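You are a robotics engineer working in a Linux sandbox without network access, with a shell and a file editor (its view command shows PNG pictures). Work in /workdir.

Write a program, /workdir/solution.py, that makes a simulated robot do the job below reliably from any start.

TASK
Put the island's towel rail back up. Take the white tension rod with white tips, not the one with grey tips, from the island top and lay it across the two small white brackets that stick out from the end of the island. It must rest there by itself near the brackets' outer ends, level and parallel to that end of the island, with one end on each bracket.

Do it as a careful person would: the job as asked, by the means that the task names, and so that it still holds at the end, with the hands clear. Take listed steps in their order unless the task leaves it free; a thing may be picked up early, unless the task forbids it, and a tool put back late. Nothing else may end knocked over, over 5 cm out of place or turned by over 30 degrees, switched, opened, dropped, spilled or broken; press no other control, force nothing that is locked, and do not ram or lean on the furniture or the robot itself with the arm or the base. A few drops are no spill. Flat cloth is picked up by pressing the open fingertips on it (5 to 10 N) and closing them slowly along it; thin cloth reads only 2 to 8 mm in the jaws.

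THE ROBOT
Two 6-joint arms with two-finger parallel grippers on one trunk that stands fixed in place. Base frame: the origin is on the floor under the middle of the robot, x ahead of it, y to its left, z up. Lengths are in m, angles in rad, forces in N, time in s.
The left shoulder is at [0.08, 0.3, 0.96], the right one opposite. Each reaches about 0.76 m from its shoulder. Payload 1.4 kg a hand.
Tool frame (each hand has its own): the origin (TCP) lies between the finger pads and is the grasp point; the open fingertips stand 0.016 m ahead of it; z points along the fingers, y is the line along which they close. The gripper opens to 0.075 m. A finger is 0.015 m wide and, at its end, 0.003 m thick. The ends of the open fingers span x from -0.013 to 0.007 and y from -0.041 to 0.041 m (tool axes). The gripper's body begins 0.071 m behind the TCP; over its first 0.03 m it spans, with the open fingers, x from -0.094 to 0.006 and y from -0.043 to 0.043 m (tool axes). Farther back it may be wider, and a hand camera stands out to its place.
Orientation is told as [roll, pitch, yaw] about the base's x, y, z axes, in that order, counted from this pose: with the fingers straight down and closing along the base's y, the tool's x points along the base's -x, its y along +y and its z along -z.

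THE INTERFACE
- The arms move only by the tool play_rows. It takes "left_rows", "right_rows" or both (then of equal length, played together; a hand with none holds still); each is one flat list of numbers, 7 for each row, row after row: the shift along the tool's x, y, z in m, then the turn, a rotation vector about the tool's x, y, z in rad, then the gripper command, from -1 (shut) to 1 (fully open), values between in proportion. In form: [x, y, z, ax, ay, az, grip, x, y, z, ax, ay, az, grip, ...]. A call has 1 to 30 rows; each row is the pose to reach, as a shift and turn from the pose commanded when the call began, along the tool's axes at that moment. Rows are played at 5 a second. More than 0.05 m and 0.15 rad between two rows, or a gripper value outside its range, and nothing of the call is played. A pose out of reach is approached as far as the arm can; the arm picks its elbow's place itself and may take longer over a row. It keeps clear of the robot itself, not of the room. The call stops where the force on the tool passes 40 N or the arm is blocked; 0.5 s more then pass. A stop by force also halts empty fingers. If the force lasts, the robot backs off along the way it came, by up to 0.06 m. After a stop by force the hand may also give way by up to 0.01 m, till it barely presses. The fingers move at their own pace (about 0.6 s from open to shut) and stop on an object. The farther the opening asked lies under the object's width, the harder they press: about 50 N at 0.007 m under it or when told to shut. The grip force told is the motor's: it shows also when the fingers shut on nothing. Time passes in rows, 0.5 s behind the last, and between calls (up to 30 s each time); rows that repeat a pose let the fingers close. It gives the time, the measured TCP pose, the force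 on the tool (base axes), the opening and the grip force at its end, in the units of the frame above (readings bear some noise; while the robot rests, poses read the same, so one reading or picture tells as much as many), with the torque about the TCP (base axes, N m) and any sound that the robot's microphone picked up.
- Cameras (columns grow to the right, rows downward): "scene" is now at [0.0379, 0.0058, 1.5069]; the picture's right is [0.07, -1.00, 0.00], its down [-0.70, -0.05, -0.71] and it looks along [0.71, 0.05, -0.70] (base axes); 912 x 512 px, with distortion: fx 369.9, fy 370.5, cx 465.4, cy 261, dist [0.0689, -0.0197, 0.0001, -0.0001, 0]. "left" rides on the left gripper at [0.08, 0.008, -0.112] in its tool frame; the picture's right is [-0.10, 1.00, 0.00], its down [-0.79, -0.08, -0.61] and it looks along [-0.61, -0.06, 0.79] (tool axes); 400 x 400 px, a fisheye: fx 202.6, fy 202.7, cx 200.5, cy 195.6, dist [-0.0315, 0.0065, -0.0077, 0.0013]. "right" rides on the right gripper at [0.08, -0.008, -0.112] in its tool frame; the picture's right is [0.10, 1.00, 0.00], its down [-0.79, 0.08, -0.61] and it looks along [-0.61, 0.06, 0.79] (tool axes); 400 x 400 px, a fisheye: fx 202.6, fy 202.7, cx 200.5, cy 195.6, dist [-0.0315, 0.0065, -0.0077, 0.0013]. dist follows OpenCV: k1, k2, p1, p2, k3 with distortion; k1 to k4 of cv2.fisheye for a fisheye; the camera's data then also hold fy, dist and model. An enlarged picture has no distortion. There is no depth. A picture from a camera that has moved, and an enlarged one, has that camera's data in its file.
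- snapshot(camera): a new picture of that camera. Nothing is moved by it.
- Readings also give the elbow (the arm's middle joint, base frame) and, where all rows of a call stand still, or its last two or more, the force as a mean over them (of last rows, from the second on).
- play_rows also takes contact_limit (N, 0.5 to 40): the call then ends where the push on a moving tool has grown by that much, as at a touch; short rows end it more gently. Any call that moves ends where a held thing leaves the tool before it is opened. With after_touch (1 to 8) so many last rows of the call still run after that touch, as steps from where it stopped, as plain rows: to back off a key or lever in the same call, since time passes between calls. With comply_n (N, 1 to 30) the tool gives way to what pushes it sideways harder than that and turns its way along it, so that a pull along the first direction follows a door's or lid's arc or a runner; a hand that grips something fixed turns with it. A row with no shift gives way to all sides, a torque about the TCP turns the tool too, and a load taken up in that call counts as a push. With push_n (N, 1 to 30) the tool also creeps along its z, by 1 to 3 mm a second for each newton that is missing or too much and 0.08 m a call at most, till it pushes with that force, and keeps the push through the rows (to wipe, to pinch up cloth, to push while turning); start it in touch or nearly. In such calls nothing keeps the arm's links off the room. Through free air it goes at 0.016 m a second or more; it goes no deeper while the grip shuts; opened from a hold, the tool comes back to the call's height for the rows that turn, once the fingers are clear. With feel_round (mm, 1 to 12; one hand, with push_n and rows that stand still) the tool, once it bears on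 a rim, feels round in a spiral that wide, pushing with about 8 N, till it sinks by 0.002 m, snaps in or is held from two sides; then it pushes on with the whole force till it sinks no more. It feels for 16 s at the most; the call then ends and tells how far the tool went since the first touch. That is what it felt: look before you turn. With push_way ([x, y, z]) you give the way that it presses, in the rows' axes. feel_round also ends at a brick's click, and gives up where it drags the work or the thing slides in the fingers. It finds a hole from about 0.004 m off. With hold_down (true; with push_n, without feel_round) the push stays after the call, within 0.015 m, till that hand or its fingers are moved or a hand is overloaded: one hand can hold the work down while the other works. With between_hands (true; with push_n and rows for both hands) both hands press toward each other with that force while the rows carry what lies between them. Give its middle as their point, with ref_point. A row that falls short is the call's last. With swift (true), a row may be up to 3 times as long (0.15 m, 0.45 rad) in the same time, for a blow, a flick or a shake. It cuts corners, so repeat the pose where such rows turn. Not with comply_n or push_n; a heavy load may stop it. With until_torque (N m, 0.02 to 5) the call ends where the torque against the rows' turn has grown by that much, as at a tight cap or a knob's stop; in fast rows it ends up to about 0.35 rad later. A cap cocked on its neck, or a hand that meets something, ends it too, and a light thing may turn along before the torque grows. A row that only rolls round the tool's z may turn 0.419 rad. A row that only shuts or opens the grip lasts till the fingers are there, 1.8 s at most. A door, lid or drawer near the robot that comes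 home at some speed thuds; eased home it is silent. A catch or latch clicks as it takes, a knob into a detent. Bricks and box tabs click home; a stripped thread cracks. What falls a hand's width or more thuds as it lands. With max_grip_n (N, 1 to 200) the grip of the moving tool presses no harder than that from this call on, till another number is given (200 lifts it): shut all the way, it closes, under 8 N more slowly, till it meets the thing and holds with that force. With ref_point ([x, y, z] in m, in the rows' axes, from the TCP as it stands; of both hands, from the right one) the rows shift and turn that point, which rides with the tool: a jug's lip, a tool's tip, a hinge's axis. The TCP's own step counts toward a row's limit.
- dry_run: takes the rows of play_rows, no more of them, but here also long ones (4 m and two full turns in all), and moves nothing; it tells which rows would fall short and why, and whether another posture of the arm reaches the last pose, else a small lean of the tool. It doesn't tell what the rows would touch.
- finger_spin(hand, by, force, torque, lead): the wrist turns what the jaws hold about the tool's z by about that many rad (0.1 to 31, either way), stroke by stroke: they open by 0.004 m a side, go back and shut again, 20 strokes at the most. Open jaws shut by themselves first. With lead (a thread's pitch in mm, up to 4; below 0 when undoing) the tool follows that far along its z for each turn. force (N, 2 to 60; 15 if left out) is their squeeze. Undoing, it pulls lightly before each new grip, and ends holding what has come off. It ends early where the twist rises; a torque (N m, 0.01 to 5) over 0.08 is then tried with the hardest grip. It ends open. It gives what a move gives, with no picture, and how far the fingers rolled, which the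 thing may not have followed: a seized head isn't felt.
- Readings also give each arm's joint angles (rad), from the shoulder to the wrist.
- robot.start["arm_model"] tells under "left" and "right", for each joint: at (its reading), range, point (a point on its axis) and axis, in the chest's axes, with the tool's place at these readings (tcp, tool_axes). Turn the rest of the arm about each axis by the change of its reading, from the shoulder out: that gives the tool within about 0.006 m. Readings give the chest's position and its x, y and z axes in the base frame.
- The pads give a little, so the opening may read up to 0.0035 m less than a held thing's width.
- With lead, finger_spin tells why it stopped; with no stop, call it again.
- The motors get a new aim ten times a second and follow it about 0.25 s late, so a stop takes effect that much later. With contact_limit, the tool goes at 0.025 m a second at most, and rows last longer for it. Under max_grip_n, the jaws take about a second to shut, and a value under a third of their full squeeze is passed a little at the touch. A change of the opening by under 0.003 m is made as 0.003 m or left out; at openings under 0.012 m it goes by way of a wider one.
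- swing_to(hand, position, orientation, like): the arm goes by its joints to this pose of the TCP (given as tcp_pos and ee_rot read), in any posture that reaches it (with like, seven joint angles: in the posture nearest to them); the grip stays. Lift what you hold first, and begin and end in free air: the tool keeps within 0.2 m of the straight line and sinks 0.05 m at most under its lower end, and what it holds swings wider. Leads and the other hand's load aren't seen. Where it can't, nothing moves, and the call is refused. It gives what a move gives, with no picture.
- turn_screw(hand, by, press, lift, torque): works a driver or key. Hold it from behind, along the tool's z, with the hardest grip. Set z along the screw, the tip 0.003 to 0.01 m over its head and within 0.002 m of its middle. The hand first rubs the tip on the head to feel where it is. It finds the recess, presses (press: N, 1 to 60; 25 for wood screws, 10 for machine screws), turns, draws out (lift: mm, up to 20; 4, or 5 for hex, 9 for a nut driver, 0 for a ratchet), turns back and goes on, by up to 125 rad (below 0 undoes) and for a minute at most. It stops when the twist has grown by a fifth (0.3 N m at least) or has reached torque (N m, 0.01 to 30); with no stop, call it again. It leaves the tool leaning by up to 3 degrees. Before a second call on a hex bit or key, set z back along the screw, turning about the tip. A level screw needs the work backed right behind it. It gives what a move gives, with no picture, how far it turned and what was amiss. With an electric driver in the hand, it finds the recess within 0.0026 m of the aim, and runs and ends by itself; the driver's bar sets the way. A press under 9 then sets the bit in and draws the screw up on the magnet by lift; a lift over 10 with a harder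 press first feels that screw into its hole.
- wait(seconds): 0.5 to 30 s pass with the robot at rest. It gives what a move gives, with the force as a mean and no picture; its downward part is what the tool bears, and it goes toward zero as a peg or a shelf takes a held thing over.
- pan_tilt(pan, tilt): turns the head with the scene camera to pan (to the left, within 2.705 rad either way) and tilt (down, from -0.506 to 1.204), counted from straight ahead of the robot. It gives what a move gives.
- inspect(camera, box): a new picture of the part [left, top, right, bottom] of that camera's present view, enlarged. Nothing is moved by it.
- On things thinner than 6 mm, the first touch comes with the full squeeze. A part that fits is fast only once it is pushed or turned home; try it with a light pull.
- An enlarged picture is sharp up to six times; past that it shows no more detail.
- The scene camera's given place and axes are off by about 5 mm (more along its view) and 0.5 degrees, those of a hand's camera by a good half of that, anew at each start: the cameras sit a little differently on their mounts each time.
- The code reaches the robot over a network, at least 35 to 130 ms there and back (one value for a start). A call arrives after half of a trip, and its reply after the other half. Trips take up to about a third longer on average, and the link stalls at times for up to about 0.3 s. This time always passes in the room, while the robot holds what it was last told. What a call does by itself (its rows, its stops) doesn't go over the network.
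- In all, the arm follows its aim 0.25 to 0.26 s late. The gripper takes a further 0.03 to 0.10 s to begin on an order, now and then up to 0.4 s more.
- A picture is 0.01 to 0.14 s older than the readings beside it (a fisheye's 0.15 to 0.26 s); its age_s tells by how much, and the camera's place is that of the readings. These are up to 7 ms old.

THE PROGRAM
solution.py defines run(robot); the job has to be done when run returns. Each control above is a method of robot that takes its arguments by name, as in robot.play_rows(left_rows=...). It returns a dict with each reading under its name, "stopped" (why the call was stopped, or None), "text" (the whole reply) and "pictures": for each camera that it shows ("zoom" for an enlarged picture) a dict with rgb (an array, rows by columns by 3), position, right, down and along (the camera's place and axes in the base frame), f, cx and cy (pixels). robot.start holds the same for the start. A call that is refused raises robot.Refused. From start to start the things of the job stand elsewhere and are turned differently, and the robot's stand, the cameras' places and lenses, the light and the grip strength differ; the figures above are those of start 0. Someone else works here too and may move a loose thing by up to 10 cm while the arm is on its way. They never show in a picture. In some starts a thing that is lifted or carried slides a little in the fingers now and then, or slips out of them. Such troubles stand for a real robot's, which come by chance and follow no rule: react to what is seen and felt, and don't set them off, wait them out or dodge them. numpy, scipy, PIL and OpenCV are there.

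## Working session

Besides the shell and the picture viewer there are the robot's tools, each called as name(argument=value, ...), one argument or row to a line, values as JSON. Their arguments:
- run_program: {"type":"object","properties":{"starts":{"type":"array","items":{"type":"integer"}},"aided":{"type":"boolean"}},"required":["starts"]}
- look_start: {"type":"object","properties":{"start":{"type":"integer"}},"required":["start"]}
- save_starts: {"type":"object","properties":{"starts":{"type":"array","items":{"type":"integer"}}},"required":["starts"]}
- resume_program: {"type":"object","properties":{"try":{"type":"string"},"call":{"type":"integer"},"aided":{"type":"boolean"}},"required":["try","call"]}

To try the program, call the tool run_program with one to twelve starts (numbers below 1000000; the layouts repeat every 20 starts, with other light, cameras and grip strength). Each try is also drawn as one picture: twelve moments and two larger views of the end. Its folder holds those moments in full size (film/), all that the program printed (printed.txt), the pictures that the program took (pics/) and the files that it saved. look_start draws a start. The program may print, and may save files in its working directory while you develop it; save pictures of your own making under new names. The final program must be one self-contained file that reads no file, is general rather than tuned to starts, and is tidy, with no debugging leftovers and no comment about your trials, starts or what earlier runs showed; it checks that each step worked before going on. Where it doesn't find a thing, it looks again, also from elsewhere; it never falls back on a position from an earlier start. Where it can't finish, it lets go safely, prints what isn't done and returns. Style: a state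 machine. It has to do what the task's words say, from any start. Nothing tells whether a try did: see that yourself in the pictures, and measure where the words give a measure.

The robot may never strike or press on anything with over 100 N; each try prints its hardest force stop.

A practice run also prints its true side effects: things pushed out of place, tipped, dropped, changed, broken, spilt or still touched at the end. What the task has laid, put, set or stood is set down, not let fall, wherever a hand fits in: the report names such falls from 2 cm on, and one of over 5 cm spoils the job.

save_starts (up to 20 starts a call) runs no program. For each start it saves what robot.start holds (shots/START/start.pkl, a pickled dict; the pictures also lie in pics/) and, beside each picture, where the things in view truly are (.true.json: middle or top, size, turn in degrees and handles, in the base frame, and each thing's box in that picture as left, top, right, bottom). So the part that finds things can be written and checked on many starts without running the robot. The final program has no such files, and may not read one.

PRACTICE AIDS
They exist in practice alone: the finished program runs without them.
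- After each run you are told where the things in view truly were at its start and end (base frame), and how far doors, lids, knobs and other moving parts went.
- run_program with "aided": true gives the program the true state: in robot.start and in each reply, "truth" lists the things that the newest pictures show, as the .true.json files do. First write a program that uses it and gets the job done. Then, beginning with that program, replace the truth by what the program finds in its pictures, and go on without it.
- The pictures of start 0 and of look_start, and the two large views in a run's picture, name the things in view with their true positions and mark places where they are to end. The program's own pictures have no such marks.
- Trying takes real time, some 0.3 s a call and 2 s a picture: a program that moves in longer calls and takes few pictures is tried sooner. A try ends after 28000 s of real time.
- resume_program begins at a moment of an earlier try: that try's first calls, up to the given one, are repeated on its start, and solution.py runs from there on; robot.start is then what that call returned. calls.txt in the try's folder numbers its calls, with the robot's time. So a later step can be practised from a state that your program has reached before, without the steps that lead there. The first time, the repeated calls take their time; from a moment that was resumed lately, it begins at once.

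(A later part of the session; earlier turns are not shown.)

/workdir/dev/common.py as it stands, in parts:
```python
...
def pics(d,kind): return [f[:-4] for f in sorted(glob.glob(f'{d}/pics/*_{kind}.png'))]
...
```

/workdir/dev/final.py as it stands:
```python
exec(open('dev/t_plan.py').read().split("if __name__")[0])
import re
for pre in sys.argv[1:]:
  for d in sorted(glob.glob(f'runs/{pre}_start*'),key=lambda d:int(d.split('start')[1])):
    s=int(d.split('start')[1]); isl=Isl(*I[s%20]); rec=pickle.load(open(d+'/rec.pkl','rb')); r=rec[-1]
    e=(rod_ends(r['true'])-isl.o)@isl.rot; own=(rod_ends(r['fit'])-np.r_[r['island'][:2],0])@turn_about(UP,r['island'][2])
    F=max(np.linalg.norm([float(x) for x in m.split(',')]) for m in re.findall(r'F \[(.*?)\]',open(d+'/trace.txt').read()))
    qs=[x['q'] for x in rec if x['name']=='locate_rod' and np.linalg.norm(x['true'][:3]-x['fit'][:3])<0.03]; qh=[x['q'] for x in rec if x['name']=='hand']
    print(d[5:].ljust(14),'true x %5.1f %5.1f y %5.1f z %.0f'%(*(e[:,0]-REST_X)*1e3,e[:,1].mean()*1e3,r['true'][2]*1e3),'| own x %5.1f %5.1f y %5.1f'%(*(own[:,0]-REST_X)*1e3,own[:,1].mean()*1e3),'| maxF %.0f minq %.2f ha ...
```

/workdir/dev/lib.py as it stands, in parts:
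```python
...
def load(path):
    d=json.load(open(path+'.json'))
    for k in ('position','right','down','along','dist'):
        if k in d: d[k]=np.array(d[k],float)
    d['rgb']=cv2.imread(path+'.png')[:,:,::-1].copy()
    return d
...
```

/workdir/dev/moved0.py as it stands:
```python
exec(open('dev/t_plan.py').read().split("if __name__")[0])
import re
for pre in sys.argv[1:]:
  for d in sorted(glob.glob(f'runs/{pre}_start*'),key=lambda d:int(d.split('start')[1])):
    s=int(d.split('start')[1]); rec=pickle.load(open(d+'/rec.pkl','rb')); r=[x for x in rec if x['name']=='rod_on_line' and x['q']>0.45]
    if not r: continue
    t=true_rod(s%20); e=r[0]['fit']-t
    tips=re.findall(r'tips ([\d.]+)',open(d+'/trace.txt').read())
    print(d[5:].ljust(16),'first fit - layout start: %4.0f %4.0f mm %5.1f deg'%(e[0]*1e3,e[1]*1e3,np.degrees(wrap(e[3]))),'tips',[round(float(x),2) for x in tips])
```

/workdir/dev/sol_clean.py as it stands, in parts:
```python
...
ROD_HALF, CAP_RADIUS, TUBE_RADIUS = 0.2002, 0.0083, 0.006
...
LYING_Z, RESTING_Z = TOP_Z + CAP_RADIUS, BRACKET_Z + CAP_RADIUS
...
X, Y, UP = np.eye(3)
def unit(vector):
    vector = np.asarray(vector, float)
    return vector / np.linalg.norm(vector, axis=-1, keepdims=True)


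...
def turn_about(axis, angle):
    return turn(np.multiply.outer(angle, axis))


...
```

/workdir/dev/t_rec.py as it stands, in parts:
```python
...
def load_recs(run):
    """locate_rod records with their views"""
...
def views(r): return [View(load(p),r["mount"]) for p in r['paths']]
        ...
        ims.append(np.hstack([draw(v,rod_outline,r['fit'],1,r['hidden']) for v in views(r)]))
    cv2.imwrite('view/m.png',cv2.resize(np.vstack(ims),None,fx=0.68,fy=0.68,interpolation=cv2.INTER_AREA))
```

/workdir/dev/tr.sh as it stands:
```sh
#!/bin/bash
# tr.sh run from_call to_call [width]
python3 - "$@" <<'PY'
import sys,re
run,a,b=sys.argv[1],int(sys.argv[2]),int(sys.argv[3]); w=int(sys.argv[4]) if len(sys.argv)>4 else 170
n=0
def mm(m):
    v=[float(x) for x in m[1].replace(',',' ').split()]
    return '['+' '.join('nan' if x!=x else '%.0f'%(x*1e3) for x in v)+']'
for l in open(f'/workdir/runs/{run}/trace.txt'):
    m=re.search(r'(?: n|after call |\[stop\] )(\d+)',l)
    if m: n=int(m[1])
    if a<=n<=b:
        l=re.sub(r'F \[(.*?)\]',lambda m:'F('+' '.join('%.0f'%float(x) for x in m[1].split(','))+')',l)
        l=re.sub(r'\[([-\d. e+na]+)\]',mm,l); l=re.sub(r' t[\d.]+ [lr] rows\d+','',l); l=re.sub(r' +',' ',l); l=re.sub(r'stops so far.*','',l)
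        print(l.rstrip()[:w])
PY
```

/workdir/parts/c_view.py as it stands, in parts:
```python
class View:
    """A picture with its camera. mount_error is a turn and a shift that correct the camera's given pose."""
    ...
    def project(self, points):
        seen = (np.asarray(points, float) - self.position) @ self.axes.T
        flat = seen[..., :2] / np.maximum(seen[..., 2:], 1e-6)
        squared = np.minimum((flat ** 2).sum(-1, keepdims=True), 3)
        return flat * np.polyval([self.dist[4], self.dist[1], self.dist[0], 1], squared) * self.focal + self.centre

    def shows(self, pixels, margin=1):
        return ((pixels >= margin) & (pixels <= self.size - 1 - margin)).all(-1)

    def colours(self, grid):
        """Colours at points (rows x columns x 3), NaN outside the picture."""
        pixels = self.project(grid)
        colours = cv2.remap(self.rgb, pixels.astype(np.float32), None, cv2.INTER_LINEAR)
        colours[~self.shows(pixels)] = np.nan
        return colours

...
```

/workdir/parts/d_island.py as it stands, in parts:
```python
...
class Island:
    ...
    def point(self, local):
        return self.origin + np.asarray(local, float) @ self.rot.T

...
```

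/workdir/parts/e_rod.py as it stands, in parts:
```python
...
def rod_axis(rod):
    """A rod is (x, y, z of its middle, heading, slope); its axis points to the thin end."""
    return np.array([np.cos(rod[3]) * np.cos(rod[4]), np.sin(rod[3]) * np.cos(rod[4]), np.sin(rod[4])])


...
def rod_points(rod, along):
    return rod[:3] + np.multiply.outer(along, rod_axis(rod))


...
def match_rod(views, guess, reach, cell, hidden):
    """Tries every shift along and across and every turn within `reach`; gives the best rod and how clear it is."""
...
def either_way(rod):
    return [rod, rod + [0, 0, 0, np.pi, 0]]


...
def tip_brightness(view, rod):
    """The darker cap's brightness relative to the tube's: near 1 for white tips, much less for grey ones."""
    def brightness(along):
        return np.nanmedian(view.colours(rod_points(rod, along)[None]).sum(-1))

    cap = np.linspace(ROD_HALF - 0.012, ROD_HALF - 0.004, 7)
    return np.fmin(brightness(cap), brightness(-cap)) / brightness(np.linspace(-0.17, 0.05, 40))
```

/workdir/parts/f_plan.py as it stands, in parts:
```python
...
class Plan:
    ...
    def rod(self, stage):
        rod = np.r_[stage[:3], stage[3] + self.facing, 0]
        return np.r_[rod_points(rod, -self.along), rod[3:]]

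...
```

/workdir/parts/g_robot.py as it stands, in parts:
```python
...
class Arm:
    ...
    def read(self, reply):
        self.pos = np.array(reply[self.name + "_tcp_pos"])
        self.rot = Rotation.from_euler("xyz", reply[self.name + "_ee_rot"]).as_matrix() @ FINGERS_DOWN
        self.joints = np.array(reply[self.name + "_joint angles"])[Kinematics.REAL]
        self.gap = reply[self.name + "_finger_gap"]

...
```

run_program(
  starts=[1012,20013,300014,415,5016,60017,700018,819,9003,123445,987650,555555],
  aided=true,
)

```text
start 1012: the program ran to its end; ended at 88 s after 76 calls; force stops 0; side effects: none; picture: runs/019_start1012/film.png
truly, at the start (base frame, m): white-tipped tension rod middle [0.619, -0.075, 0.93], turned -140.0 degrees; sprung end of the white-tipped tension rod middle [0.476, -0.197, 0.93], slid to -0.0 (shut 0.0, open 0.05)
truly, at the end (base frame, m): white-tipped tension rod middle [0.434, -0.002, 0.885], turned -90.0 degrees
truly, parts that move: sprung end of the white-tipped tension rod slides from 0 (shut) to 50 (open) mm: -0 at the start, -0 to -0 on the way, -0 at the end; right island drawer slides from 0 (shut) to 300 (open) mm: 0 at the start, 0 to 0 on the way, 0 at the end
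  plan right brackets=True along 0.02 lean 30 rolls -5 0 blind 0.17
the rod isn't in its place yet; next: ALIGN
The rod rests on both brackets, near their outer ends.

start 20013: the program ran to its end; ended at 80 s after 66 calls; force stops 0; side effects: none; picture: runs/019_start20013/film.png
truly, at the start (base frame, m): white-tipped tension rod middle [0.591, 0.176, 0.929], turned -46.0 degrees; right island drawer middle [0.644, 0.176, 0.784], slid to 0.0 (shut 0.0, open 0.3); sprung end of the white-tipped tension rod middle [0.722, 0.041, 0.93], slid to -0.0 (shut 0.0, open 0.05)
truly, at the end (base frame, m): white-tipped tension rod middle [0.382, -0.12, 0.885], turned -45.0 degrees
truly, parts that move: right island drawer slides from 0 (shut) to 300 (open) mm: 0 at the start, 0 to 0 on the way, 0 at the end; sprung end of the white-tipped tension rod slides from 0 (shut) to 50 (open) mm: -0 at the start, -0 to -0 on the way, -0 at the end; sprung end of the grey-tipped tension rod slides from 0 (shut) to 50 (open) mm: -0 at the start, -0 to -0 on the way, -0 at the end
  plan left brackets=True along -0.02 lean 35 rolls 7 0 blind 0.22
The rod rests on both brackets, near their outer ends.

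start 300014: the program ran to its end; ended at 93 s after 77 calls; force stops 0; side effects: none; picture: runs/019_start300014/film.png
truly, at the start (base frame, m): white-tipped tension rod middle [0.697, 0.353, 0.93], turned -120.0 degrees; sprung end of the white-tipped tension rod middle [0.604, 0.19, 0.93], slid to -0.0 (shut 0.0, open 0.05)
truly, at the end (base frame, m): white-tipped tension rod middle [0.421, 0.261, 0.885], turned 133.0 degrees; sprung end of the white-tipped tension rod middle [0.292, 0.398, 0.885], slid to -0.0 (shut 0.0, open 0.05)
truly, parts that move: sprung end of the white-tipped tension rod slides from 0 (shut) to 50 (open) mm: -0 at the start, -0 to -0 on the way, -0 at the end; right island drawer slides from 0 (shut) to 300 (open) mm: 0 at the start, 0 to 0 on the way, 0 at the end
  plan left brackets=True along 0.04 lean 35 rolls -22 0 blind 0.17
The rod rests on both brackets, near their outer ends.

start 415: the program ran to its end; ended at 75 s after 63 calls; force stops 0; side effects: none; picture: runs/019_start415/film.png
truly, at the start (base frame, m): white-tipped tension rod middle [0.56, -0.041, 0.93], turned 1.0 degrees
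truly, at the end (base frame, m): white-tipped tension rod middle [0.439, 0.183, 0.885], turned 45.0 degrees
truly, parts that move: sprung end of the white-tipped tension rod slides from 0 (shut) to 50 (open) mm: -0 at the start, -0 to -0 on the way, -0 at the end
  plan right brackets=True along -0.10 lean 35 rolls 0 8 blind 0.22
The rod rests on both brackets, near their outer ends.

start 5016: the program ran to its end; ended at 78 s after 63 calls; force stops 0; side effects: none; picture: runs/019_start5016/film.png
truly, at the start (base frame, m): white-tipped tension rod middle [0.586, -0.258, 0.93], turned 44.0 degrees
truly, at the end (base frame, m): white-tipped tension rod middle [0.384, -0.112, 0.885], turned 90.0 degrees
truly, parts that move: sprung end of the white-tipped tension rod slides from 0 (shut) to 50 (open) mm: -0 at the start, -0 to -0 on the way, -0 at the end; right island drawer slides from 0 (shut) to 300 (open) mm: 0 at the start, 0 to 0 on the way, 0 at the end
  plan right brackets=True along -0.02 lean 35 rolls -5 0 blind 0.17
The rod rests on both brackets, near their outer ends.

start 60017: the program ran to its end; ended at 138 s after 106 calls; force stops 0; side effects: none; picture: runs/019_start60017/film.png
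truly, at the start (base frame, m): white-tipped tension rod middle [0.722, -0.114, 0.93], turned -175.0 degrees; sprung end of the white-tipped tension rod middle [0.535, -0.13, 0.93], slid to -0.0 (shut 0.0, open 0.05)
truly, at the end (base frame, m): white-tipped tension rod middle [0.433, -0.003, 0.885], turned -90.0 degrees
truly, parts that move: sprung end of the white-tipped tension rod slides from 0 (shut) to 50 (open) mm: -0 at the start, -0 to -0 on the way, -0 at the end; right island drawer slides from 0 (shut) to 300 (open) mm: 0 at the start, 0 to 0 on the way, 0 at the end
  plan right brackets=False along 0.11 lean 30 rolls 0 0 blind 0.61
  plan right brackets=True along 0.02 lean 35 rolls 0 0 blind 0.17
the rod isn't in its place yet; next: ALIGN
The rod rests on both brackets, near their outer ends.

start 700018: the program ran to its end; ended at 80 s after 65 calls; force stops 0; side effects: none; picture: runs/019_start700018/film.png
truly, at the start (base frame, m): white-tipped tension rod middle [0.579, 0.045, 0.93], turned -27.0 degrees
truly, at the end (base frame, m): white-tipped tension rod middle [0.386, -0.004, 0.885], turned -90.0 degrees
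truly, parts that move: sprung end of the white-tipped tension rod slides from 0 (shut) to 50 (open) mm: -0 at the start, -0 to -0 on the way, -0 at the end; right island drawer slides from 0 (shut) to 300 (open) mm: 0 at the start, 0 to 0 on the way, 0 at the end
  plan left brackets=True along -0.08 lean 35 rolls 0 0 blind 0.17
The rod rests on both brackets, near their outer ends.

start 819: the program ran to its end; ended at 89 s after 64 calls; force stops 0; side effects: none; picture: runs/019_start819/film.png
truly, at the start (base frame, m): white-tipped tension rod middle [0.622, -0.199, 0.929], turned -179.0 degrees; sprung end of the white-tipped tension rod middle [0.434, -0.202, 0.928], slid to -0.0 (shut 0.0, open 0.05)
truly, at the end (base frame, m): white-tipped tension rod middle [0.436, 0.048, 0.885], turned -90.0 degrees
truly, parts that move: sprung end of the white-tipped tension rod slides from 0 (shut) to 50 (open) mm: -0 at the start, -0 to -0 on the way, -0 at the end; right island drawer slides from 0 (shut) to 300 (open) mm: 0 at the start, 0 to 0 on the way, 0 at the end
  plan right brackets=True along 0.02 lean 25 rolls 0 0 blind 0.11
The rod rests on both brackets, near their outer ends.

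start 9003: the program ran to its end; ended at 84 s after 73 calls; force stops 0; side effects: none; picture: runs/019_start9003/film.png
truly, at the start (base frame, m): white-tipped tension rod middle [0.431, 0.487, 0.93], turned -64.0 degrees; right island drawer middle [0.573, 0.6, 0.784], slid to 0.0 (shut 0.0, open 0.3); sprung end of the white-tipped tension rod middle [0.513, 0.318, 0.93], slid to -0.0 (shut 0.0, open 0.05)
truly, at the end (base frame, m): white-tipped tension rod middle [0.311, 0.304, 0.885], turned -45.0 degrees
truly, parts that move: right island drawer slides from 0 (shut) to 300 (open) mm: 0 at the start, 0 to 0 on the way, 0 at the end; sprung end of the white-tipped tension rod slides from 0 (shut) to 50 (open) mm: -0 at the start, -0 to -0 on the way, -0 at the end
  plan left brackets=True along -0.02 lean 15 rolls 2 0 blind 0.11
the rod isn't in its place yet; next: ALIGN
The rod rests on both brackets, near their outer ends.

start 123445: the program ran to its end; ended at 87 s after 68 calls; force stops 0; side effects: none; picture: runs/019_start123445/film.png
truly, at the start (base frame, m): white-tipped tension rod middle [0.466, 0.008, 0.93], turned -1.0 degrees; sprung end of the white-tipped tension rod middle [0.655, 0.005, 0.93], slid to -0.0 (shut 0.0, open 0.05)
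truly, at the end (base frame, m): white-tipped tension rod middle [0.439, 0.25, 0.885], turned 45.0 degrees
truly, parts that move: sprung end of the white-tipped tension rod slides from 0 (shut) to 50 (open) mm: -0 at the start, -0 to -0 on the way, -0 at the end
  plan left brackets=True along -0.02 lean 25 rolls -10 8 blind 0.50
The rod rests on both brackets, near their outer ends.

start 987650: the program ran to its end; ended at 83 s after 65 calls; force stops 0; side effects: none; picture: runs/019_start987650/film.png
truly, at the start (base frame, m): white-tipped tension rod middle [0.654, -0.094, 0.93], turned -134.0 degrees; sprung end of the white-tipped tension rod middle [0.522, -0.229, 0.93], slid to -0.0 (shut 0.0, open 0.05)
truly, at the end (base frame, m): white-tipped tension rod middle [0.487, -0.054, 0.885], turned -90.0 degrees
truly, parts that move: sprung end of the white-tipped tension rod slides from 0 (shut) to 50 (open) mm: -0 at the start, -0 to -0 on the way, -0 at the end; right island drawer slides from 0 (shut) to 300 (open) mm: 0 at the start, 0 to 0 on the way, 0 at the end
  plan right brackets=True along 0.02 lean 35 rolls -10 0 blind 0.17
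The rod rests on both brackets, near their outer ends.

start 555555: the program ran to its end; ended at 85 s after 69 calls; force stops 0; side effects: none; picture: runs/019_start555555/film.png
truly, at the start (base frame, m): white-tipped tension rod middle [0.56, -0.041, 0.93], turned 1.0 degrees
truly, at the end (base frame, m): white-tipped tension rod middle [0.437, 0.183, 0.885], turned 45.0 degrees
truly, parts that move: sprung end of the white-tipped tension rod slides from 0 (shut) to 50 (open) mm: -0 at the start, -0 to -0 on the way, -0 at the end
  plan right brackets=True along -0.10 lean 35 rolls 0 8 blind 0.22
The rod rests on both brackets, near their outer ends.
```

```bash
cd /workdir && python3 dev/final.py 019; python3 dev/slides.py 019; python3 dev/moved0.py 019; cat dev/t_prod.py; cat dev/common.py
```

```text
019_start415   true x  -1.2  -1.2 y   2.7 z 885 | own x  -0.3  -1.5 y   4.4 | maxF 15 minq 0.56 hand 1.28
019_start819   true x   4.5   4.5 y   1.3 z 885 | own x   3.5   2.7 y   0.6 | maxF 10 minq 0.87 hand 1.17
019_start1012  true x   2.5   2.5 y   1.3 z 885 | own x   1.3   2.1 y   1.0 | maxF 8 minq 0.75 hand 1.19
019_start5016  true x   2.5   2.5 y   2.7 z 885 | own x   3.1   1.1 y   1.8 | maxF 10 minq 0.84 hand 1.17
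019_start9003  true x   3.8   3.8 y  -0.5 z 885 | own x   2.3   3.1 y  -2.4 | maxF 7 minq 0.80 hand 1.25
019_start20013 true x   3.1   3.1 y   0.2 z 885 | own x   4.5   2.5 y  -2.2 | maxF 12 minq 0.88 hand 1.20
019_start60017 true x   1.5   1.5 y   0.3 z 885 | own x   0.7   0.7 y   0.6 | maxF 14 minq 0.71 hand 0.72
019_start123445 true x   1.7   1.7 y  -0.2 z 885 | own x   2.5   1.7 y   2.0 | maxF 12 minq 0.69 hand 1.16
019_start300014 true x  -2.7   9.4 y   2.6 z 885 | own x  -5.7   7.1 y   0.6 | maxF 10 minq 0.72 hand 1.01
019_start555555 true x  -2.6  -2.6 y   1.3 z 885 | own x  -0.5  -4.1 y   2.8 | maxF 11 minq 0.59 hand 1.29
019_start700018 true x   4.5   4.5 y  -0.7 z 885 | own x   4.5   3.7 y  -1.0 | maxF 13 minq 0.79 hand 1.31
019_start987650 true x   5.5   5.5 y  -0.7 z 885 | own x   3.9   5.1 y  -0.6 | maxF 11 minq 0.83 hand 1.26
019_start415 slide n35 CARRY [ 5.6  0.7 -1.8  0.3] ax [ 1.1 -0.4  1.5] gap 0.0109
     1st align d [-2.5 -5.4] h 0.005 zerr 3 sl 0.004 q0.80
019_start819 1st align d [2.8 8.6] h 0.015 zerr 3 sl -0.011 q0.88
019_start1012 1st align d [ 6.6 -2. ] h 0.030 zerr 3 sl -0.036 q0.81
019_start5016 1st align d [-6.  2.] h -0.008 zerr -1 sl 0.002 q0.90
019_start9003 1st align d [-5.2  3.9] h -0.045 zerr -0 sl 0.044 q0.85
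019_start20013 slide n36 CARRY [2.1 0.9 8.4 0.9] ax [ 0.   1.2 -0. ] gap 0.0108
     1st align d [2.2 9.9] h 0.007 zerr 3 sl -0.015 q0.91
019_start60017 slide n33 CARRY [16.6 -2.7 -9.7 -2.3] ax [1.4 0.1 2.4] gap 0.007
     slide n63 CARRY [-7.5  0.6  0.5  0.6] ax [-0.3 -0.3 -0.4] gap 0.0108
     slide n66 CARRY [15.5 -3.7 32.1 -5.4] ax [ 3.1 -1.2  4.6] gap 0.0108
     slide n67 CARRY [ -5.9  -1.6 -22.9  -1.1] ax [-1.   1.3 -1.6] gap 0.0108
     1st align d [ 9.6 -0.6] h -0.035 zerr -7 sl 0.034 q0.91
019_start123445 slide n39 CARRY [ 4.9 -0.6  1.2 -1. ] ax [-0.  -0.5 -0.1] gap 0.0109
     1st align d [-3.4 -1.4] h 0.000 zerr -4 sl -0.001 q0.89
019_start300014 slide n39 CARRY [-0.5 -2.1 -4.5 -2. ] ax [ 2.4 -0.4  3.3] gap 0.0109
     1st align d [-5.3 10.3] h 0.032 zerr -4 sl 0.049 q0.83
019_start555555 slide n37 CARRY [ 5.7  1.6 -2.5  1.4] ax [ 0.9 -0.3  1.2] gap 0.0108
     1st align d [-0.6 -7.9] h -0.003 zerr 1 sl -0.012 q0.90
019_start700018 1st align d [-1.8  5.2] h 0.004 zerr -1 sl 0.000 q0.83
019_start987650 1st align d [ 5.2 -0.6] h -0.002 zerr -2 sl 0.004 q0.83
019_start415     first fit - layout start:   -3    2 mm   0.6 deg tips [0.76]
019_start819     first fit - layout start:    2    4 mm  -0.3 deg tips [0.99]
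019_start1012    first fit - layout start:   11    7 mm   0.1 deg tips [0.95]
019_start5016    first fit - layout start:   -6   -4 mm  -0.2 deg tips [0.87]
019_start9003    first fit - layout start:    1    6 mm  -0.6 deg tips [0.99]
019_start20013   first fit - layout start:   -9    8 mm   0.5 deg tips [1.02]
019_start60017   first fit - layout start:   14    3 mm  -0.1 deg tips [0.97, 0.98]
019_start123445  first fit - layout start:   -3   -5 mm  -0.1 deg tips [0.84]
019_start300014  first fit - layout start:    4   10 mm  -0.1 deg tips [0.99]
019_start555555  first fit - layout start:    0    1 mm   0.3 deg tips [0.82]
019_start700018  first fit - layout start:    5    3 mm  -0.3 deg tips [0.91]
019_start987650  first fit - layout start:    6    8 mm  -0.2 deg tips [0.9]
exec(open('dev/t_rec.py').read().split("if __name__")[0])
from multiprocessing import Pool
cv2.setNumThreads(1)
D=pickle.load(open('dev/head.pkl','rb')); d0=pickle.load(open('shots/0/start.pkl','rb'))
models={h:Kinematics(d0['arm_model'][h],np.array(d0['chest position'])) for h in ('left','right')}
def one(k):
    o=D[k]; rng=np.random.default_rng(k); vs=[View(load(p),o['mount']) for p in o['paths']]
    hidden=(lambda e,p,a=o['arm']: models[a[0]].hides(a[1],e,p,slice(7))) if o['arm'] else nothing_hidden
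    ref=o['ref']; fr=turn_about(UP,ref[3]); g=ref.copy(); g[:3]=rod_points(ref,rng.uniform(-.1,.1))+fr[:,1]*rng.uniform(-.025,.025); g[3]+=rng.uniform(-.08,.08)
    t=time.time(); r=match_rod(vs,g,(0.11,0.035,0.12),0.001,hidden)[0]; r,q=match_rod(vs,r,(0.004, 0.002, 0.01), 0.0004,hidden); e=(r-ref)[:3]@fr
    return [e[0]*1e3,e[1]*1e3,(r-ref)[3]*200,q,time.time()-t]
with Pool(2) as p: R=np.array(p.map(one,range(len(D))))
bad=(abs(R[:,0])>6)|(abs(R[:,1])+abs(R[:,2])>5)
print('bad',bad.sum(),len(D),np.median(abs(R[:,:3]),0),np.percentile(R[:,3],[0,5,50]),R[:,4].mean())
for k in np.flatnonzero(bad): print(D[k]['run'],D[k]['n'],R[k])
import sys,glob,time,json,pickle,os; sys.path.insert(0,'/workdir/dev')
from lib import load
import numpy as np, cv2
np.set_printoptions(precision=4,suppress=True,linewidth=200)
def draw(view,outline,params,scale=1,hidden=None):
    im=cv2.resize(view.rgb[:,:,::-1].astype(np.uint8),None,fx=scale,fy=scale,interpolation=cv2.INTER_CUBIC)
    p,t,w=outline(params,view.position)
    h=hidden(view.position,p) if hidden else np.zeros(len(p),bool)
    for q,ww,hh in zip(view.project(p),w,h):
        if ww.any() and abs(q).max()<5000: cv2.circle(im,tuple(int(v) for v in ((q+0.5)*scale-0.5)*16),20,(0,0,255) if hh else (0,255,0),-1,cv2.LINE_AA,4)
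    return im
def pics(d,kind): return [f[:-4] for f in sorted(glob.glob(f'{d}/pics/*_{kind}.png'))]
def true_rod(s):
    th=json.load(open(f'/workdir/shots/{s%20}/pics/000_scene.true.json'))['things']
    t=th[0]; yaw=np.radians(t['yaw']); c=np.array(t['centre'])
    for e in th:
        if e['name'].startswith('sprung'): d=np.array(e['centre'])-c; yaw=np.arctan2(d[1],d[0])
    return np.r_[c+0.058*np.array([np.cos(yaw),np.sin(yaw),0]),yaw,0]
def corrected(v,p):
    import copy; w=copy.copy(v); w.position=v.position+p[6:9]; w.axes=v.axes@turn(p[3:6]).T; return w
```

```bash
cd /workdir && bash dev/tr.sh 019_start300014 33 80 175; cat > dev/t_tips.py <<'EOF'
exec(open('dev/t_plan.py').read().split("if __name__")[0])
tiles=[]
for run in sys.argv[1:]:
    d='runs/'+run; r=[x for x in pickle.load(open(d+'/rec.pkl','rb')) if x['name']=='rod_on_line'][0]
    f=sorted(glob.glob(f"{d}/pics/*_zoom.png")); f=[p for p in f if int(os.path.basename(p)[:3])==r['n']] or f
    v=View(load(f[0][:-4]),r['mount']); rod=r['fit']; fr=turn_about(UP,rod[3])
    g=rod[:3]+np.arange(-.23,.23,.0004)[None,:,None]*fr[:,0]+np.arange(-.025,.025,.0004)[:,None,None]*fr[:,1]
    im=np.nan_to_num(v.colours(g)).astype(np.uint8)[...,::-1].copy()
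    for a in (-.1962,-.1882,.1882,.1962): cv2.circle(im,(int((a+.23)/.0004),62),1,(0,0,255),-1)
    cv2.putText(im,run+' %.2f'%tip_brightness(v,rod),(300,18),0,.6,(0,255,0),2); tiles.append(im)
cv2.imwrite('view/m.png',np.vstack(tiles))
EOF
python3 dev/t_tips.py 014_start45 018_start106 019_start415 018_start105 013_start36 019_start5016 018_start100
```

```text
 n33 pos [660 276 943] F(-3 0 3) gap 0.0109 rod [678 301 930 -2089 0] | along 0.0304 near [8 2 11] ax [798 3 -603]
 locate_rod n35 q 0.72 fit-guess [9 -4 0 6 0] fit-true [3 8 -1 4 0] ends [328 -156 -58 -262]
CARRY after call 35
 n36 pos [655 277 965] F(-8 1 -3) gap 0.0109 rod [672 302 950 -2087 16] | along 0.0303 near [8 3 11] ax [799 0 -602]
 n37 pos [658 276 974] F(-5 0 -2) gap 0.0109 rod [676 300 960 -2087 5] | along 0.0302 near [8 3 11] ax [803 4 -596]
 n38 pos [659 276 976] F(-4 0 -2) gap 0.0109 rod [677 300 961 -2094 5] | along 0.0297 near [9 3 12] ax [801 9 -599]
 n39 pos [459 400 978] F(1 0 -1) gap 0.0109 rod [482 381 966 2526 -5] | along 0.0292 near [7 -2 10] ax [824 5 -566]
 n40 pos [438 413 978] F(3 1 -1) gap 0.0109 rod [458 391 966 2364 -5] | along 0.0297 near [7 -2 10] ax [829 4 -560]
 n41 pos [360 334 960] F(2 2 0) gap 0.0109 rod [380 313 949 2356 -5] | along 0.0283 near [7 -1 10] ax [827 -2 -562]
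ALIGN after call 41
 n42 pos [354 334 926] F(3 1 0) gap 0.0109 rod [374 310 916 2356 -42] | along 0.0301 near [6 -2 10] ax [829 10 -559]
 n43 pos [355 333 927] F(1 -1 -0) gap 0.0109 rod [376 310 917 2356 -53] | along 0.0303 near [6 -1 10] ax [828 4 -561]
 locate_rod n45 q 0.83 fit-guess [-5 10 -0 32 0] fit-true [4 8 -4 36 49] ends [-64 -188 -78 212]
 n46 pos [359 323 924] F(-3 -1 -1) gap 0.0109 rod [379 302 915 2326 -58] | along 0.0287 near [6 -0 9] ax [830 -0 -558]
 n47 pos [360 323 924] F(-3 -0 -2) gap 0.0109 rod [379 301 914 2322 -53] | along 0.0288 near [6 -1 10] ax [828 3 -561]
 n48 pos [362 323 925] F(-3 -0 -2) gap 0.0109 rod [381 301 915 2319 -53] | along 0.0288 near [6 -1 9] ax [828 4 -560]
 locate_rod n50 q 0.80 fit-guess [2 -1 0 3 0] fit-true [7 6 -4 39 50] ends [-74 -204 -74 197]
 n51 pos [360 323 926] F(-0 -0 -1) gap 0.0109 rod [380 300 915 2326 -48] | along 0.0296 near [7 -1 10] ax [827 -2 -562]
 n52 pos [360 325 926] F(-0 -1 -0) gap 0.0109 rod [379 301 915 2319 -48] | along 0.0302 near [7 -2 10] ax [828 6 -560]
 locate_rod n54 q 0.83 fit-guess [-3 1 0 -2 0] fit-true [4 8 -4 39 51] ends [-75 -198 -75 203]
 n55 pos [363 324 926] F(2 1 1) gap 0.0109 rod [382 302 916 2319 -53] | along 0.0289 near [6 -1 9] ax [828 3 -561]
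 n56 pos [360 324 925] F(-2 -0 -1) gap 0.0109 rod [380 301 915 2319 -48] | along 0.0295 near [6 -1 9] ax [827 4 -562]
 locate_rod n58 q 0.84 fit-guess [0 2 0 0 0] fit-true [4 9 -4 37 49] ends [-74 -198 -74 202]
SET_DOWN after call 58
 n59 push pos [363 324 917] F(-0 0 0) gap 0.0109 rod [382 302 907 2319 -48] | along 0.0288 near [6 -1 9] ax [826 3 -563]
 n60 push pos [362 324 906] F(-0 0 1) gap 0.0109 rod [382 302 896 2322 -48] | along 0.0296 near [6 -1 9] ax [826 1 -563]
 n61 push pos [363 324 898] F(0 1 2) gap 0.0109 rod [383 302 888 2322 -16] | along 0.0296 near [6 -0 9] ax [807 -2 -590]
 n62 push pos [363 324 896] F(-1 0 7) gap 0.0109 rod [383 302 885 2322 0] | along 0.0298 near [7 -1 9] ax [797 -2 -604]
 n63 push pos [363 324 896] F(-1 1 7) gap 0.0109 rod [383 302 885 2319 0] | along 0.0299 near [7 -1 9] ax [797 4 -604]
 locate_rod n65 q 0.83 fit-guess [-1 -1 0 -32 0] fit-true [3 8 -2 6 0] ends [-80 -199 -67 201]
RELEASE after call 65
 n66 pos [363 324 896] F(-1 0 4) gap 0.0109 rod [383 302 885 2319 0] | along 0.0296 near [7 -0 9] ax [797 2 -604]
 n67 pos [363 324 894] F(-1 -0 0) gap 0.0129 rod [383 302 885 2326 0] | along 0.0297 near [6 -1 8] ax [796 -5 -606]
 n68 pos [364 324 894] F(-1 -1 2) gap 0.0448 rod [383 302 885 2326 0] | along 0.0297 near [5 -2 7] ax [796 -4 -606]
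 n69 pos [361 323 921] F(1 -0 -2) gap 0.0448 rod [383 302 885 2326 0] | along 0.0309 near [22 2 29] ax [801 -2 -599]
CLEAR_VIEW after call 69
 n70 pos [363 324 991] F(2 0 -2) gap 0.0448 rod [383 302 885 2326 0] | along 0.0299 near [63 1 85] ax [801 -2 -599]
 n71 pos [50 568 1063] F(0 -0 1) gap 0.0448 rod [383 302 885 2326 0] | along 0.4221 near [15 -44 182] ax [-716 663 219]
CHECK_BRACKETS after call 71
 locate_rod n74 q 0.89 fit-guess [-14 -13 0 -32 0] fit-true [2 8 -2 -0 0] ends [-80 -199 -67 201]
 locate_rod n77 q 0.88 fit-guess [-14 -13 0 -32 0] fit-true [3 7 -2 -0 0] ends [-80 -200 -67 201]<string>:139: RuntimeWarning: All-NaN slice encountered
```

View /workdir/view/m.png

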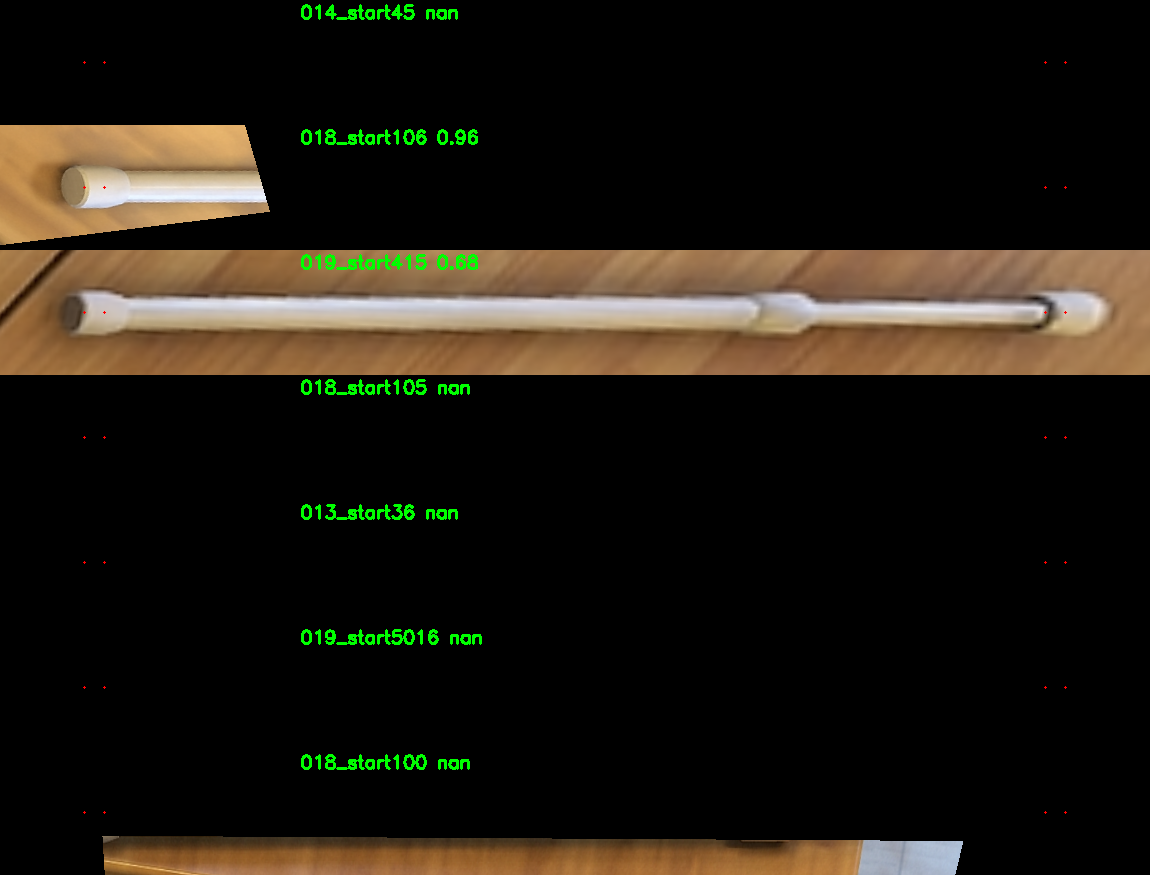

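```bash
cd /workdir && cat dev/t_rec.py; ls runs/018_start106/pics | head -40; head -20 runs/018_start106/calls.txt; ls dev
```

```text
exec(open('dev/common.py').read())
exec(open('solution.py').read().split('import pickle, time')[0])
def load_recs(run):
    """locate_rod records with their views"""
    rec=pickle.load(open(f'runs/{run}/rec.pkl','rb')); s=int(run.split('start')[1])
    d=pickle.load(open(f'shots/{s%20}/start.pkl','rb'))
    models={h:Kinematics(d['arm_model'][h],np.array(d['chest position'])) for h in ('left','right')}
    calls=[l.split()[3] for l in open(f'runs/{run}/calls.txt') if l.strip()]
    ps=sorted(glob.glob(f'runs/{run}/pics/*.png'),key=lambda p:int(os.path.basename(p).split('_')[0])); ps=[p[:-4] for p in ps if not os.path.basename(p).startswith('000')]
    idx=[i+1 for i,c in enumerate(calls) if c in ('inspect','snapshot')]
    pic=dict(zip(idx,ps))
    for r in rec:
        r.setdefault("mount",np.zeros(6)); n=r["n"]; r["paths"]=[pic[k] for k in ([n-1,n] if r['name']=='locate_rod' else [n]) if k in pic]
        r['hidden']=(lambda e,p,a=r['arm']: models[a[0]].hides(a[1],e,p,slice(7))) if r['arm'] else nothing_hidden
        r['run']=run
    return rec
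def views(r): return [View(load(p),r["mount"]) for p in r['paths']]
if __name__=='__main__':
    rec=load_recs(sys.argv[1]); ims=[]
    for n in map(int,sys.argv[2:]):
        r=max([x for x in rec if x["n"]==n and "q" in x],key=lambda x:x['q'])
        print(n,r['q'],r['fit']-r['true'])
        ims.append(np.hstack([draw(v,rod_outline,r['fit'],1,r['hidden']) for v in views(r)]))
    cv2.imwrite('view/m.png',cv2.resize(np.vstack(ims),None,fx=0.68,fy=0.68,interpolation=cv2.INTER_AREA))
000_left.json
000_left.png
000_right.json
000_right.png
000_scene.json
000_scene.png
008_scene.json
008_scene.png
010_scene.json
010_scene.png
011_zoom.json
011_zoom.png
012_zoom.json
012_zoom.png
013_zoom.json
013_zoom.png
014_scene.json
014_scene.png
015_zoom.json
015_zoom.png
016_zoom.json
016_zoom.png
017_scene.json
017_scene.png
018_zoom.json
018_zoom.png
021_zoom.json
021_zoom.png
024_zoom.json
024_zoom.png
026_zoom.json
026_zoom.png
027_zoom.json
027_zoom.png
035_zoom.json
035_zoom.png
036_zoom.json
036_zoom.png
044_zoom.json
044_zoom.png
1 2.0 s play_rows
2 6.2 s play_rows
3 8.2 s play_rows
4 12.3 s play_rows
5 13.5 s pan_tilt
6 13.6 s snapshot
7 15.8 s pan_tilt
8 15.9 s snapshot
9 15.9 s inspect
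10 16.0 s inspect
11 16.1 s inspect
12 17.1 s snapshot
13 17.1 s inspect
14 17.2 s inspect
15 17.6 s snapshot
16 18.8 s inspect
17 25.1 s play_rows
18 25.2 s inspect
19 26.6 s play_rows
20 27.6 s play_rows
arm.py
build.sh
cam.py
coarse.py
collect1.py
collect2.py
common.py
ed.py
exp1.py
final.py
fit.py
head.pkl
isl.pkl
island.py
lib.py
meas.py
mkdata.py
mont.py
motion.py
moved0.py
rod.py
slides.py
sol_014.py
sol_clean.py
sol_v1.py
spy.py
summ.py
t_ba.py
t_cal.py
t_coarse.py
t_dark.py
t_grey.py
t_hand.py
t_hand2.py
t_island.py
t_loc.py
t_loc2.py
t_moved.py
t_neg.py
t_plan.py
t_prod.py
t_rec.py
t_rect.py
t_strip.py
t_tips.py
tr.sh
x_rel.py
```

```bash
cd /workdir && cat dev/t_grey.py; cat > dev/t_tips.py <<'EOF'
exec(open('dev/t_rec.py').read().split("if __name__")[0])
def tb2(view, rod):
    def brightness(along, radius):
        points = rod_points(rod, along)
        to_eye = view.position - points
        surface = points + radius * unit(to_eye - np.outer(to_eye @ rod_axis(rod), rod_axis(rod)))
        return np.nanmedian(view.colours(surface[None]).sum(-1))
    cap = np.linspace(ROD_HALF - 0.014, ROD_HALF - 0.003, 9)
    return np.array([brightness(cap,CAP_RADIUS), brightness(-cap,CAP_RADIUS)]) / brightness(np.linspace(-0.17, 0.05, 40),TUBE_RADIUS)
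def tile(v,rod,text):
    fr=turn_about(UP,rod[3])
    g=rod[:3]+np.arange(-.23,.23,.0005)[None,:,None]*fr[:,0]+np.arange(-.02,.02,.0005)[:,None,None]*fr[:,1]
    im=np.nan_to_num(v.colours(g)).astype(np.uint8)[...,::-1].copy()
    cv2.putText(im,text,(200,16),0,.5,(0,255,0),1); return im
if __name__=='__main__':
    out=[]
    for d in sorted(glob.glob('runs/01[23489]_start*')):
        run=d[5:]; r=[x for x in load_recs(run) if x['name']=='rod_on_line' and x['q']>.45][0]; v=views(r)[0]
        a,b=tip_brightness(v,r['fit']),tb2(v,r['fit']); out.append((b.min(),a,tile(v,r['fit'],f'{run} old {a:.2f} new {b.round(2)}')))
    print(np.sort([o[0] for o in out]).round(2)); print(np.sort([o[1] for o in out]).round(2))
    out.sort(key=lambda o:o[0]); cv2.imwrite('view/m.png',np.vstack([o[2] for o in out[:8]]))
EOF
python3 dev/t_tips.py
```

```text
exec(open('dev/t_rec.py').read().split("if __name__")[0])
ims=[]
for d in sorted(glob.glob('runs/01[23]_start*')):
    rec=load_recs(d[5:]); r=rec[0]; isl=Island(*r['island'])
    ps=pics(d,'zoom'); v=View(load(ps[3]),r['mount']); best=None
    for x in (0.85,1.05):
      for g in either_way(np.r_[isl.point([x,0.15,LYING_Z]),isl.heading,0]):
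        f=match_rod([v],g,(0.15,0.06,0.15),0.002,nothing_hidden)[0]; f=match_rod([v],f,(0.01,0.004,0.02),0.001,nothing_hidden)
        if best is None or f[1]>best[1]: best=f
    w=[x for x in rec if x['name']=='rod_on_line'][0]
    print(d,isl.local(best[0][:3]),'q %.2f tips grey %.2f white %.2f'%(best[1],tip_brightness(v,best[0]),tip_brightness(views(w)[0],w['fit'])))
    ims.append(cv2.resize(v.rgb[:,:,::-1].astype(np.uint8),None,fx=0.5,fy=0.5))
cv2.imwrite('view/m.png',np.vstack([np.hstack(ims[i:i+3]) for i in (0,3)]))
[0.86 0.87 0.91 0.91 0.94 0.95 0.97 0.97 0.98 0.98 0.99 0.99 0.99 0.99 0.99 0.99 0.99 0.99 1.   1.   1.   1.   1.   1.   1.   1.   1.   1.   1.01 1.01 1.01 1.01 1.01 1.01 1.01 1.01 1.01 1.01 1.01
 1.01 1.01 1.01 1.01 1.01 1.01 1.01 1.01 1.01 1.01 1.02 1.02 1.02 1.02 1.02 1.03 1.04]
[0.76 0.76 0.76 0.81 0.82 0.82 0.82 0.84 0.85 0.87 0.87 0.88 0.9  0.9  0.91 0.93 0.94 0.95 0.95 0.95 0.96 0.96 0.96 0.96 0.97 0.97 0.97 0.97 0.97 0.99 0.99 0.99 0.99 0.99 0.99 0.99 0.99 0.99 0.99
 1.   1.   1.   1.   1.   1.   1.   1.01 1.01 1.01 1.01 1.01 1.01 1.02 1.02 1.02 1.02]
```

View /workdir/view/m.png

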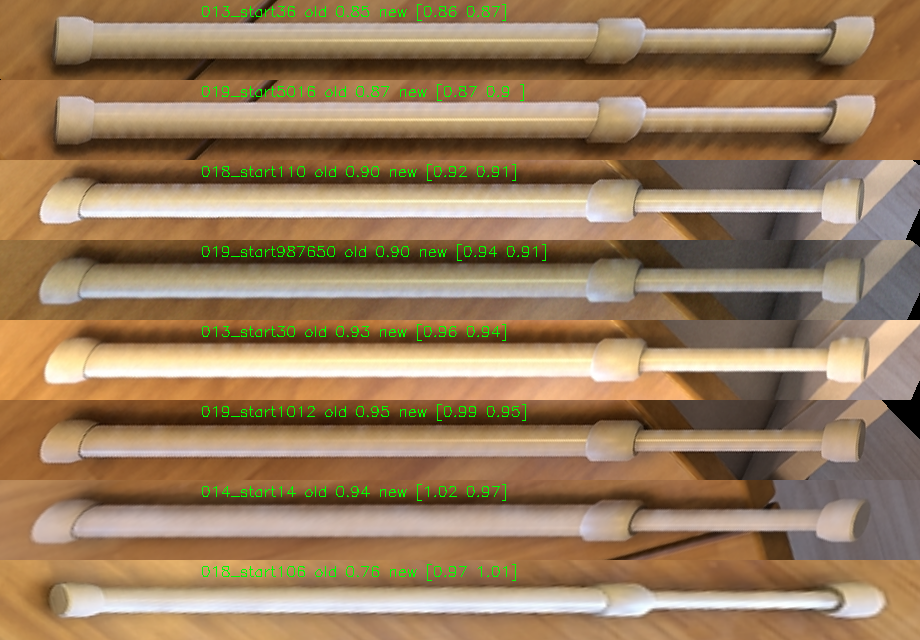

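```bash
cd /workdir && cat > dev/t_grey2.py <<'EOF'
exec(open('dev/t_tips.py').read().split("if __name__=='__main__':\n    out")[0])
out=[]
for d in sorted(glob.glob('runs/01[23489]_start*')):
    rec=load_recs(d[5:]); r=rec[0]; isl=Island(*r['island'])
    best=None
    for p in [pics(d,'zoom')[0],pics(d,'zoom')[3],pics(d,'scene')[2]]:
      v=View(load(p),r['mount'])
      if not v.shows(v.project(isl.point([[0.85,0.15,LYING_Z],[1.1,0.15,LYING_Z]]))).all(): continue
      for x in (0.85,1.05):
        for g in either_way(np.r_[isl.point([x,0.15,LYING_Z]),isl.heading,0]):
          f=match_rod([v],g,(0.15,0.06,0.15),0.002,nothing_hidden)[0]; f=match_rod([v],f,(0.01,0.004,0.02),0.001,nothing_hidden)
          if best is None or f[1]>best[1]: best=(*f,v)
    if best and best[1]>0.45:
        b=tb2(best[2],best[0]); out.append((b.min(),tile(best[2],best[0],f'{d[5:]} q {best[1]:.2f} old {tip_brightness(best[2],best[0]):.2f} new {b.round(2)}')))
print(np.sort([o[0] for o in out]).round(2)); out.sort(key=lambda o:-o[0]); cv2.imwrite('view/m.png',np.vstack([o[1] for o in out[:8]]))
EOF
python3 dev/t_grey2.py
```

```text
[0.31 0.37 0.43 0.51 0.51 0.53 0.53 0.53 0.53 0.54 0.54 0.54 0.54 0.54 0.54 0.55 0.56 0.56 0.56 0.56 0.56 0.56 0.57 0.57 0.57 0.57 0.57 0.58 0.58 0.58 0.58 0.59 0.59 0.59 0.59 0.59 0.59 0.59 0.6
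 0.6  0.6  0.6  0.6  0.62 0.62 0.62 0.63 0.63 0.67 0.67 0.77 0.8  0.81 0.82 0.82 0.95]
```

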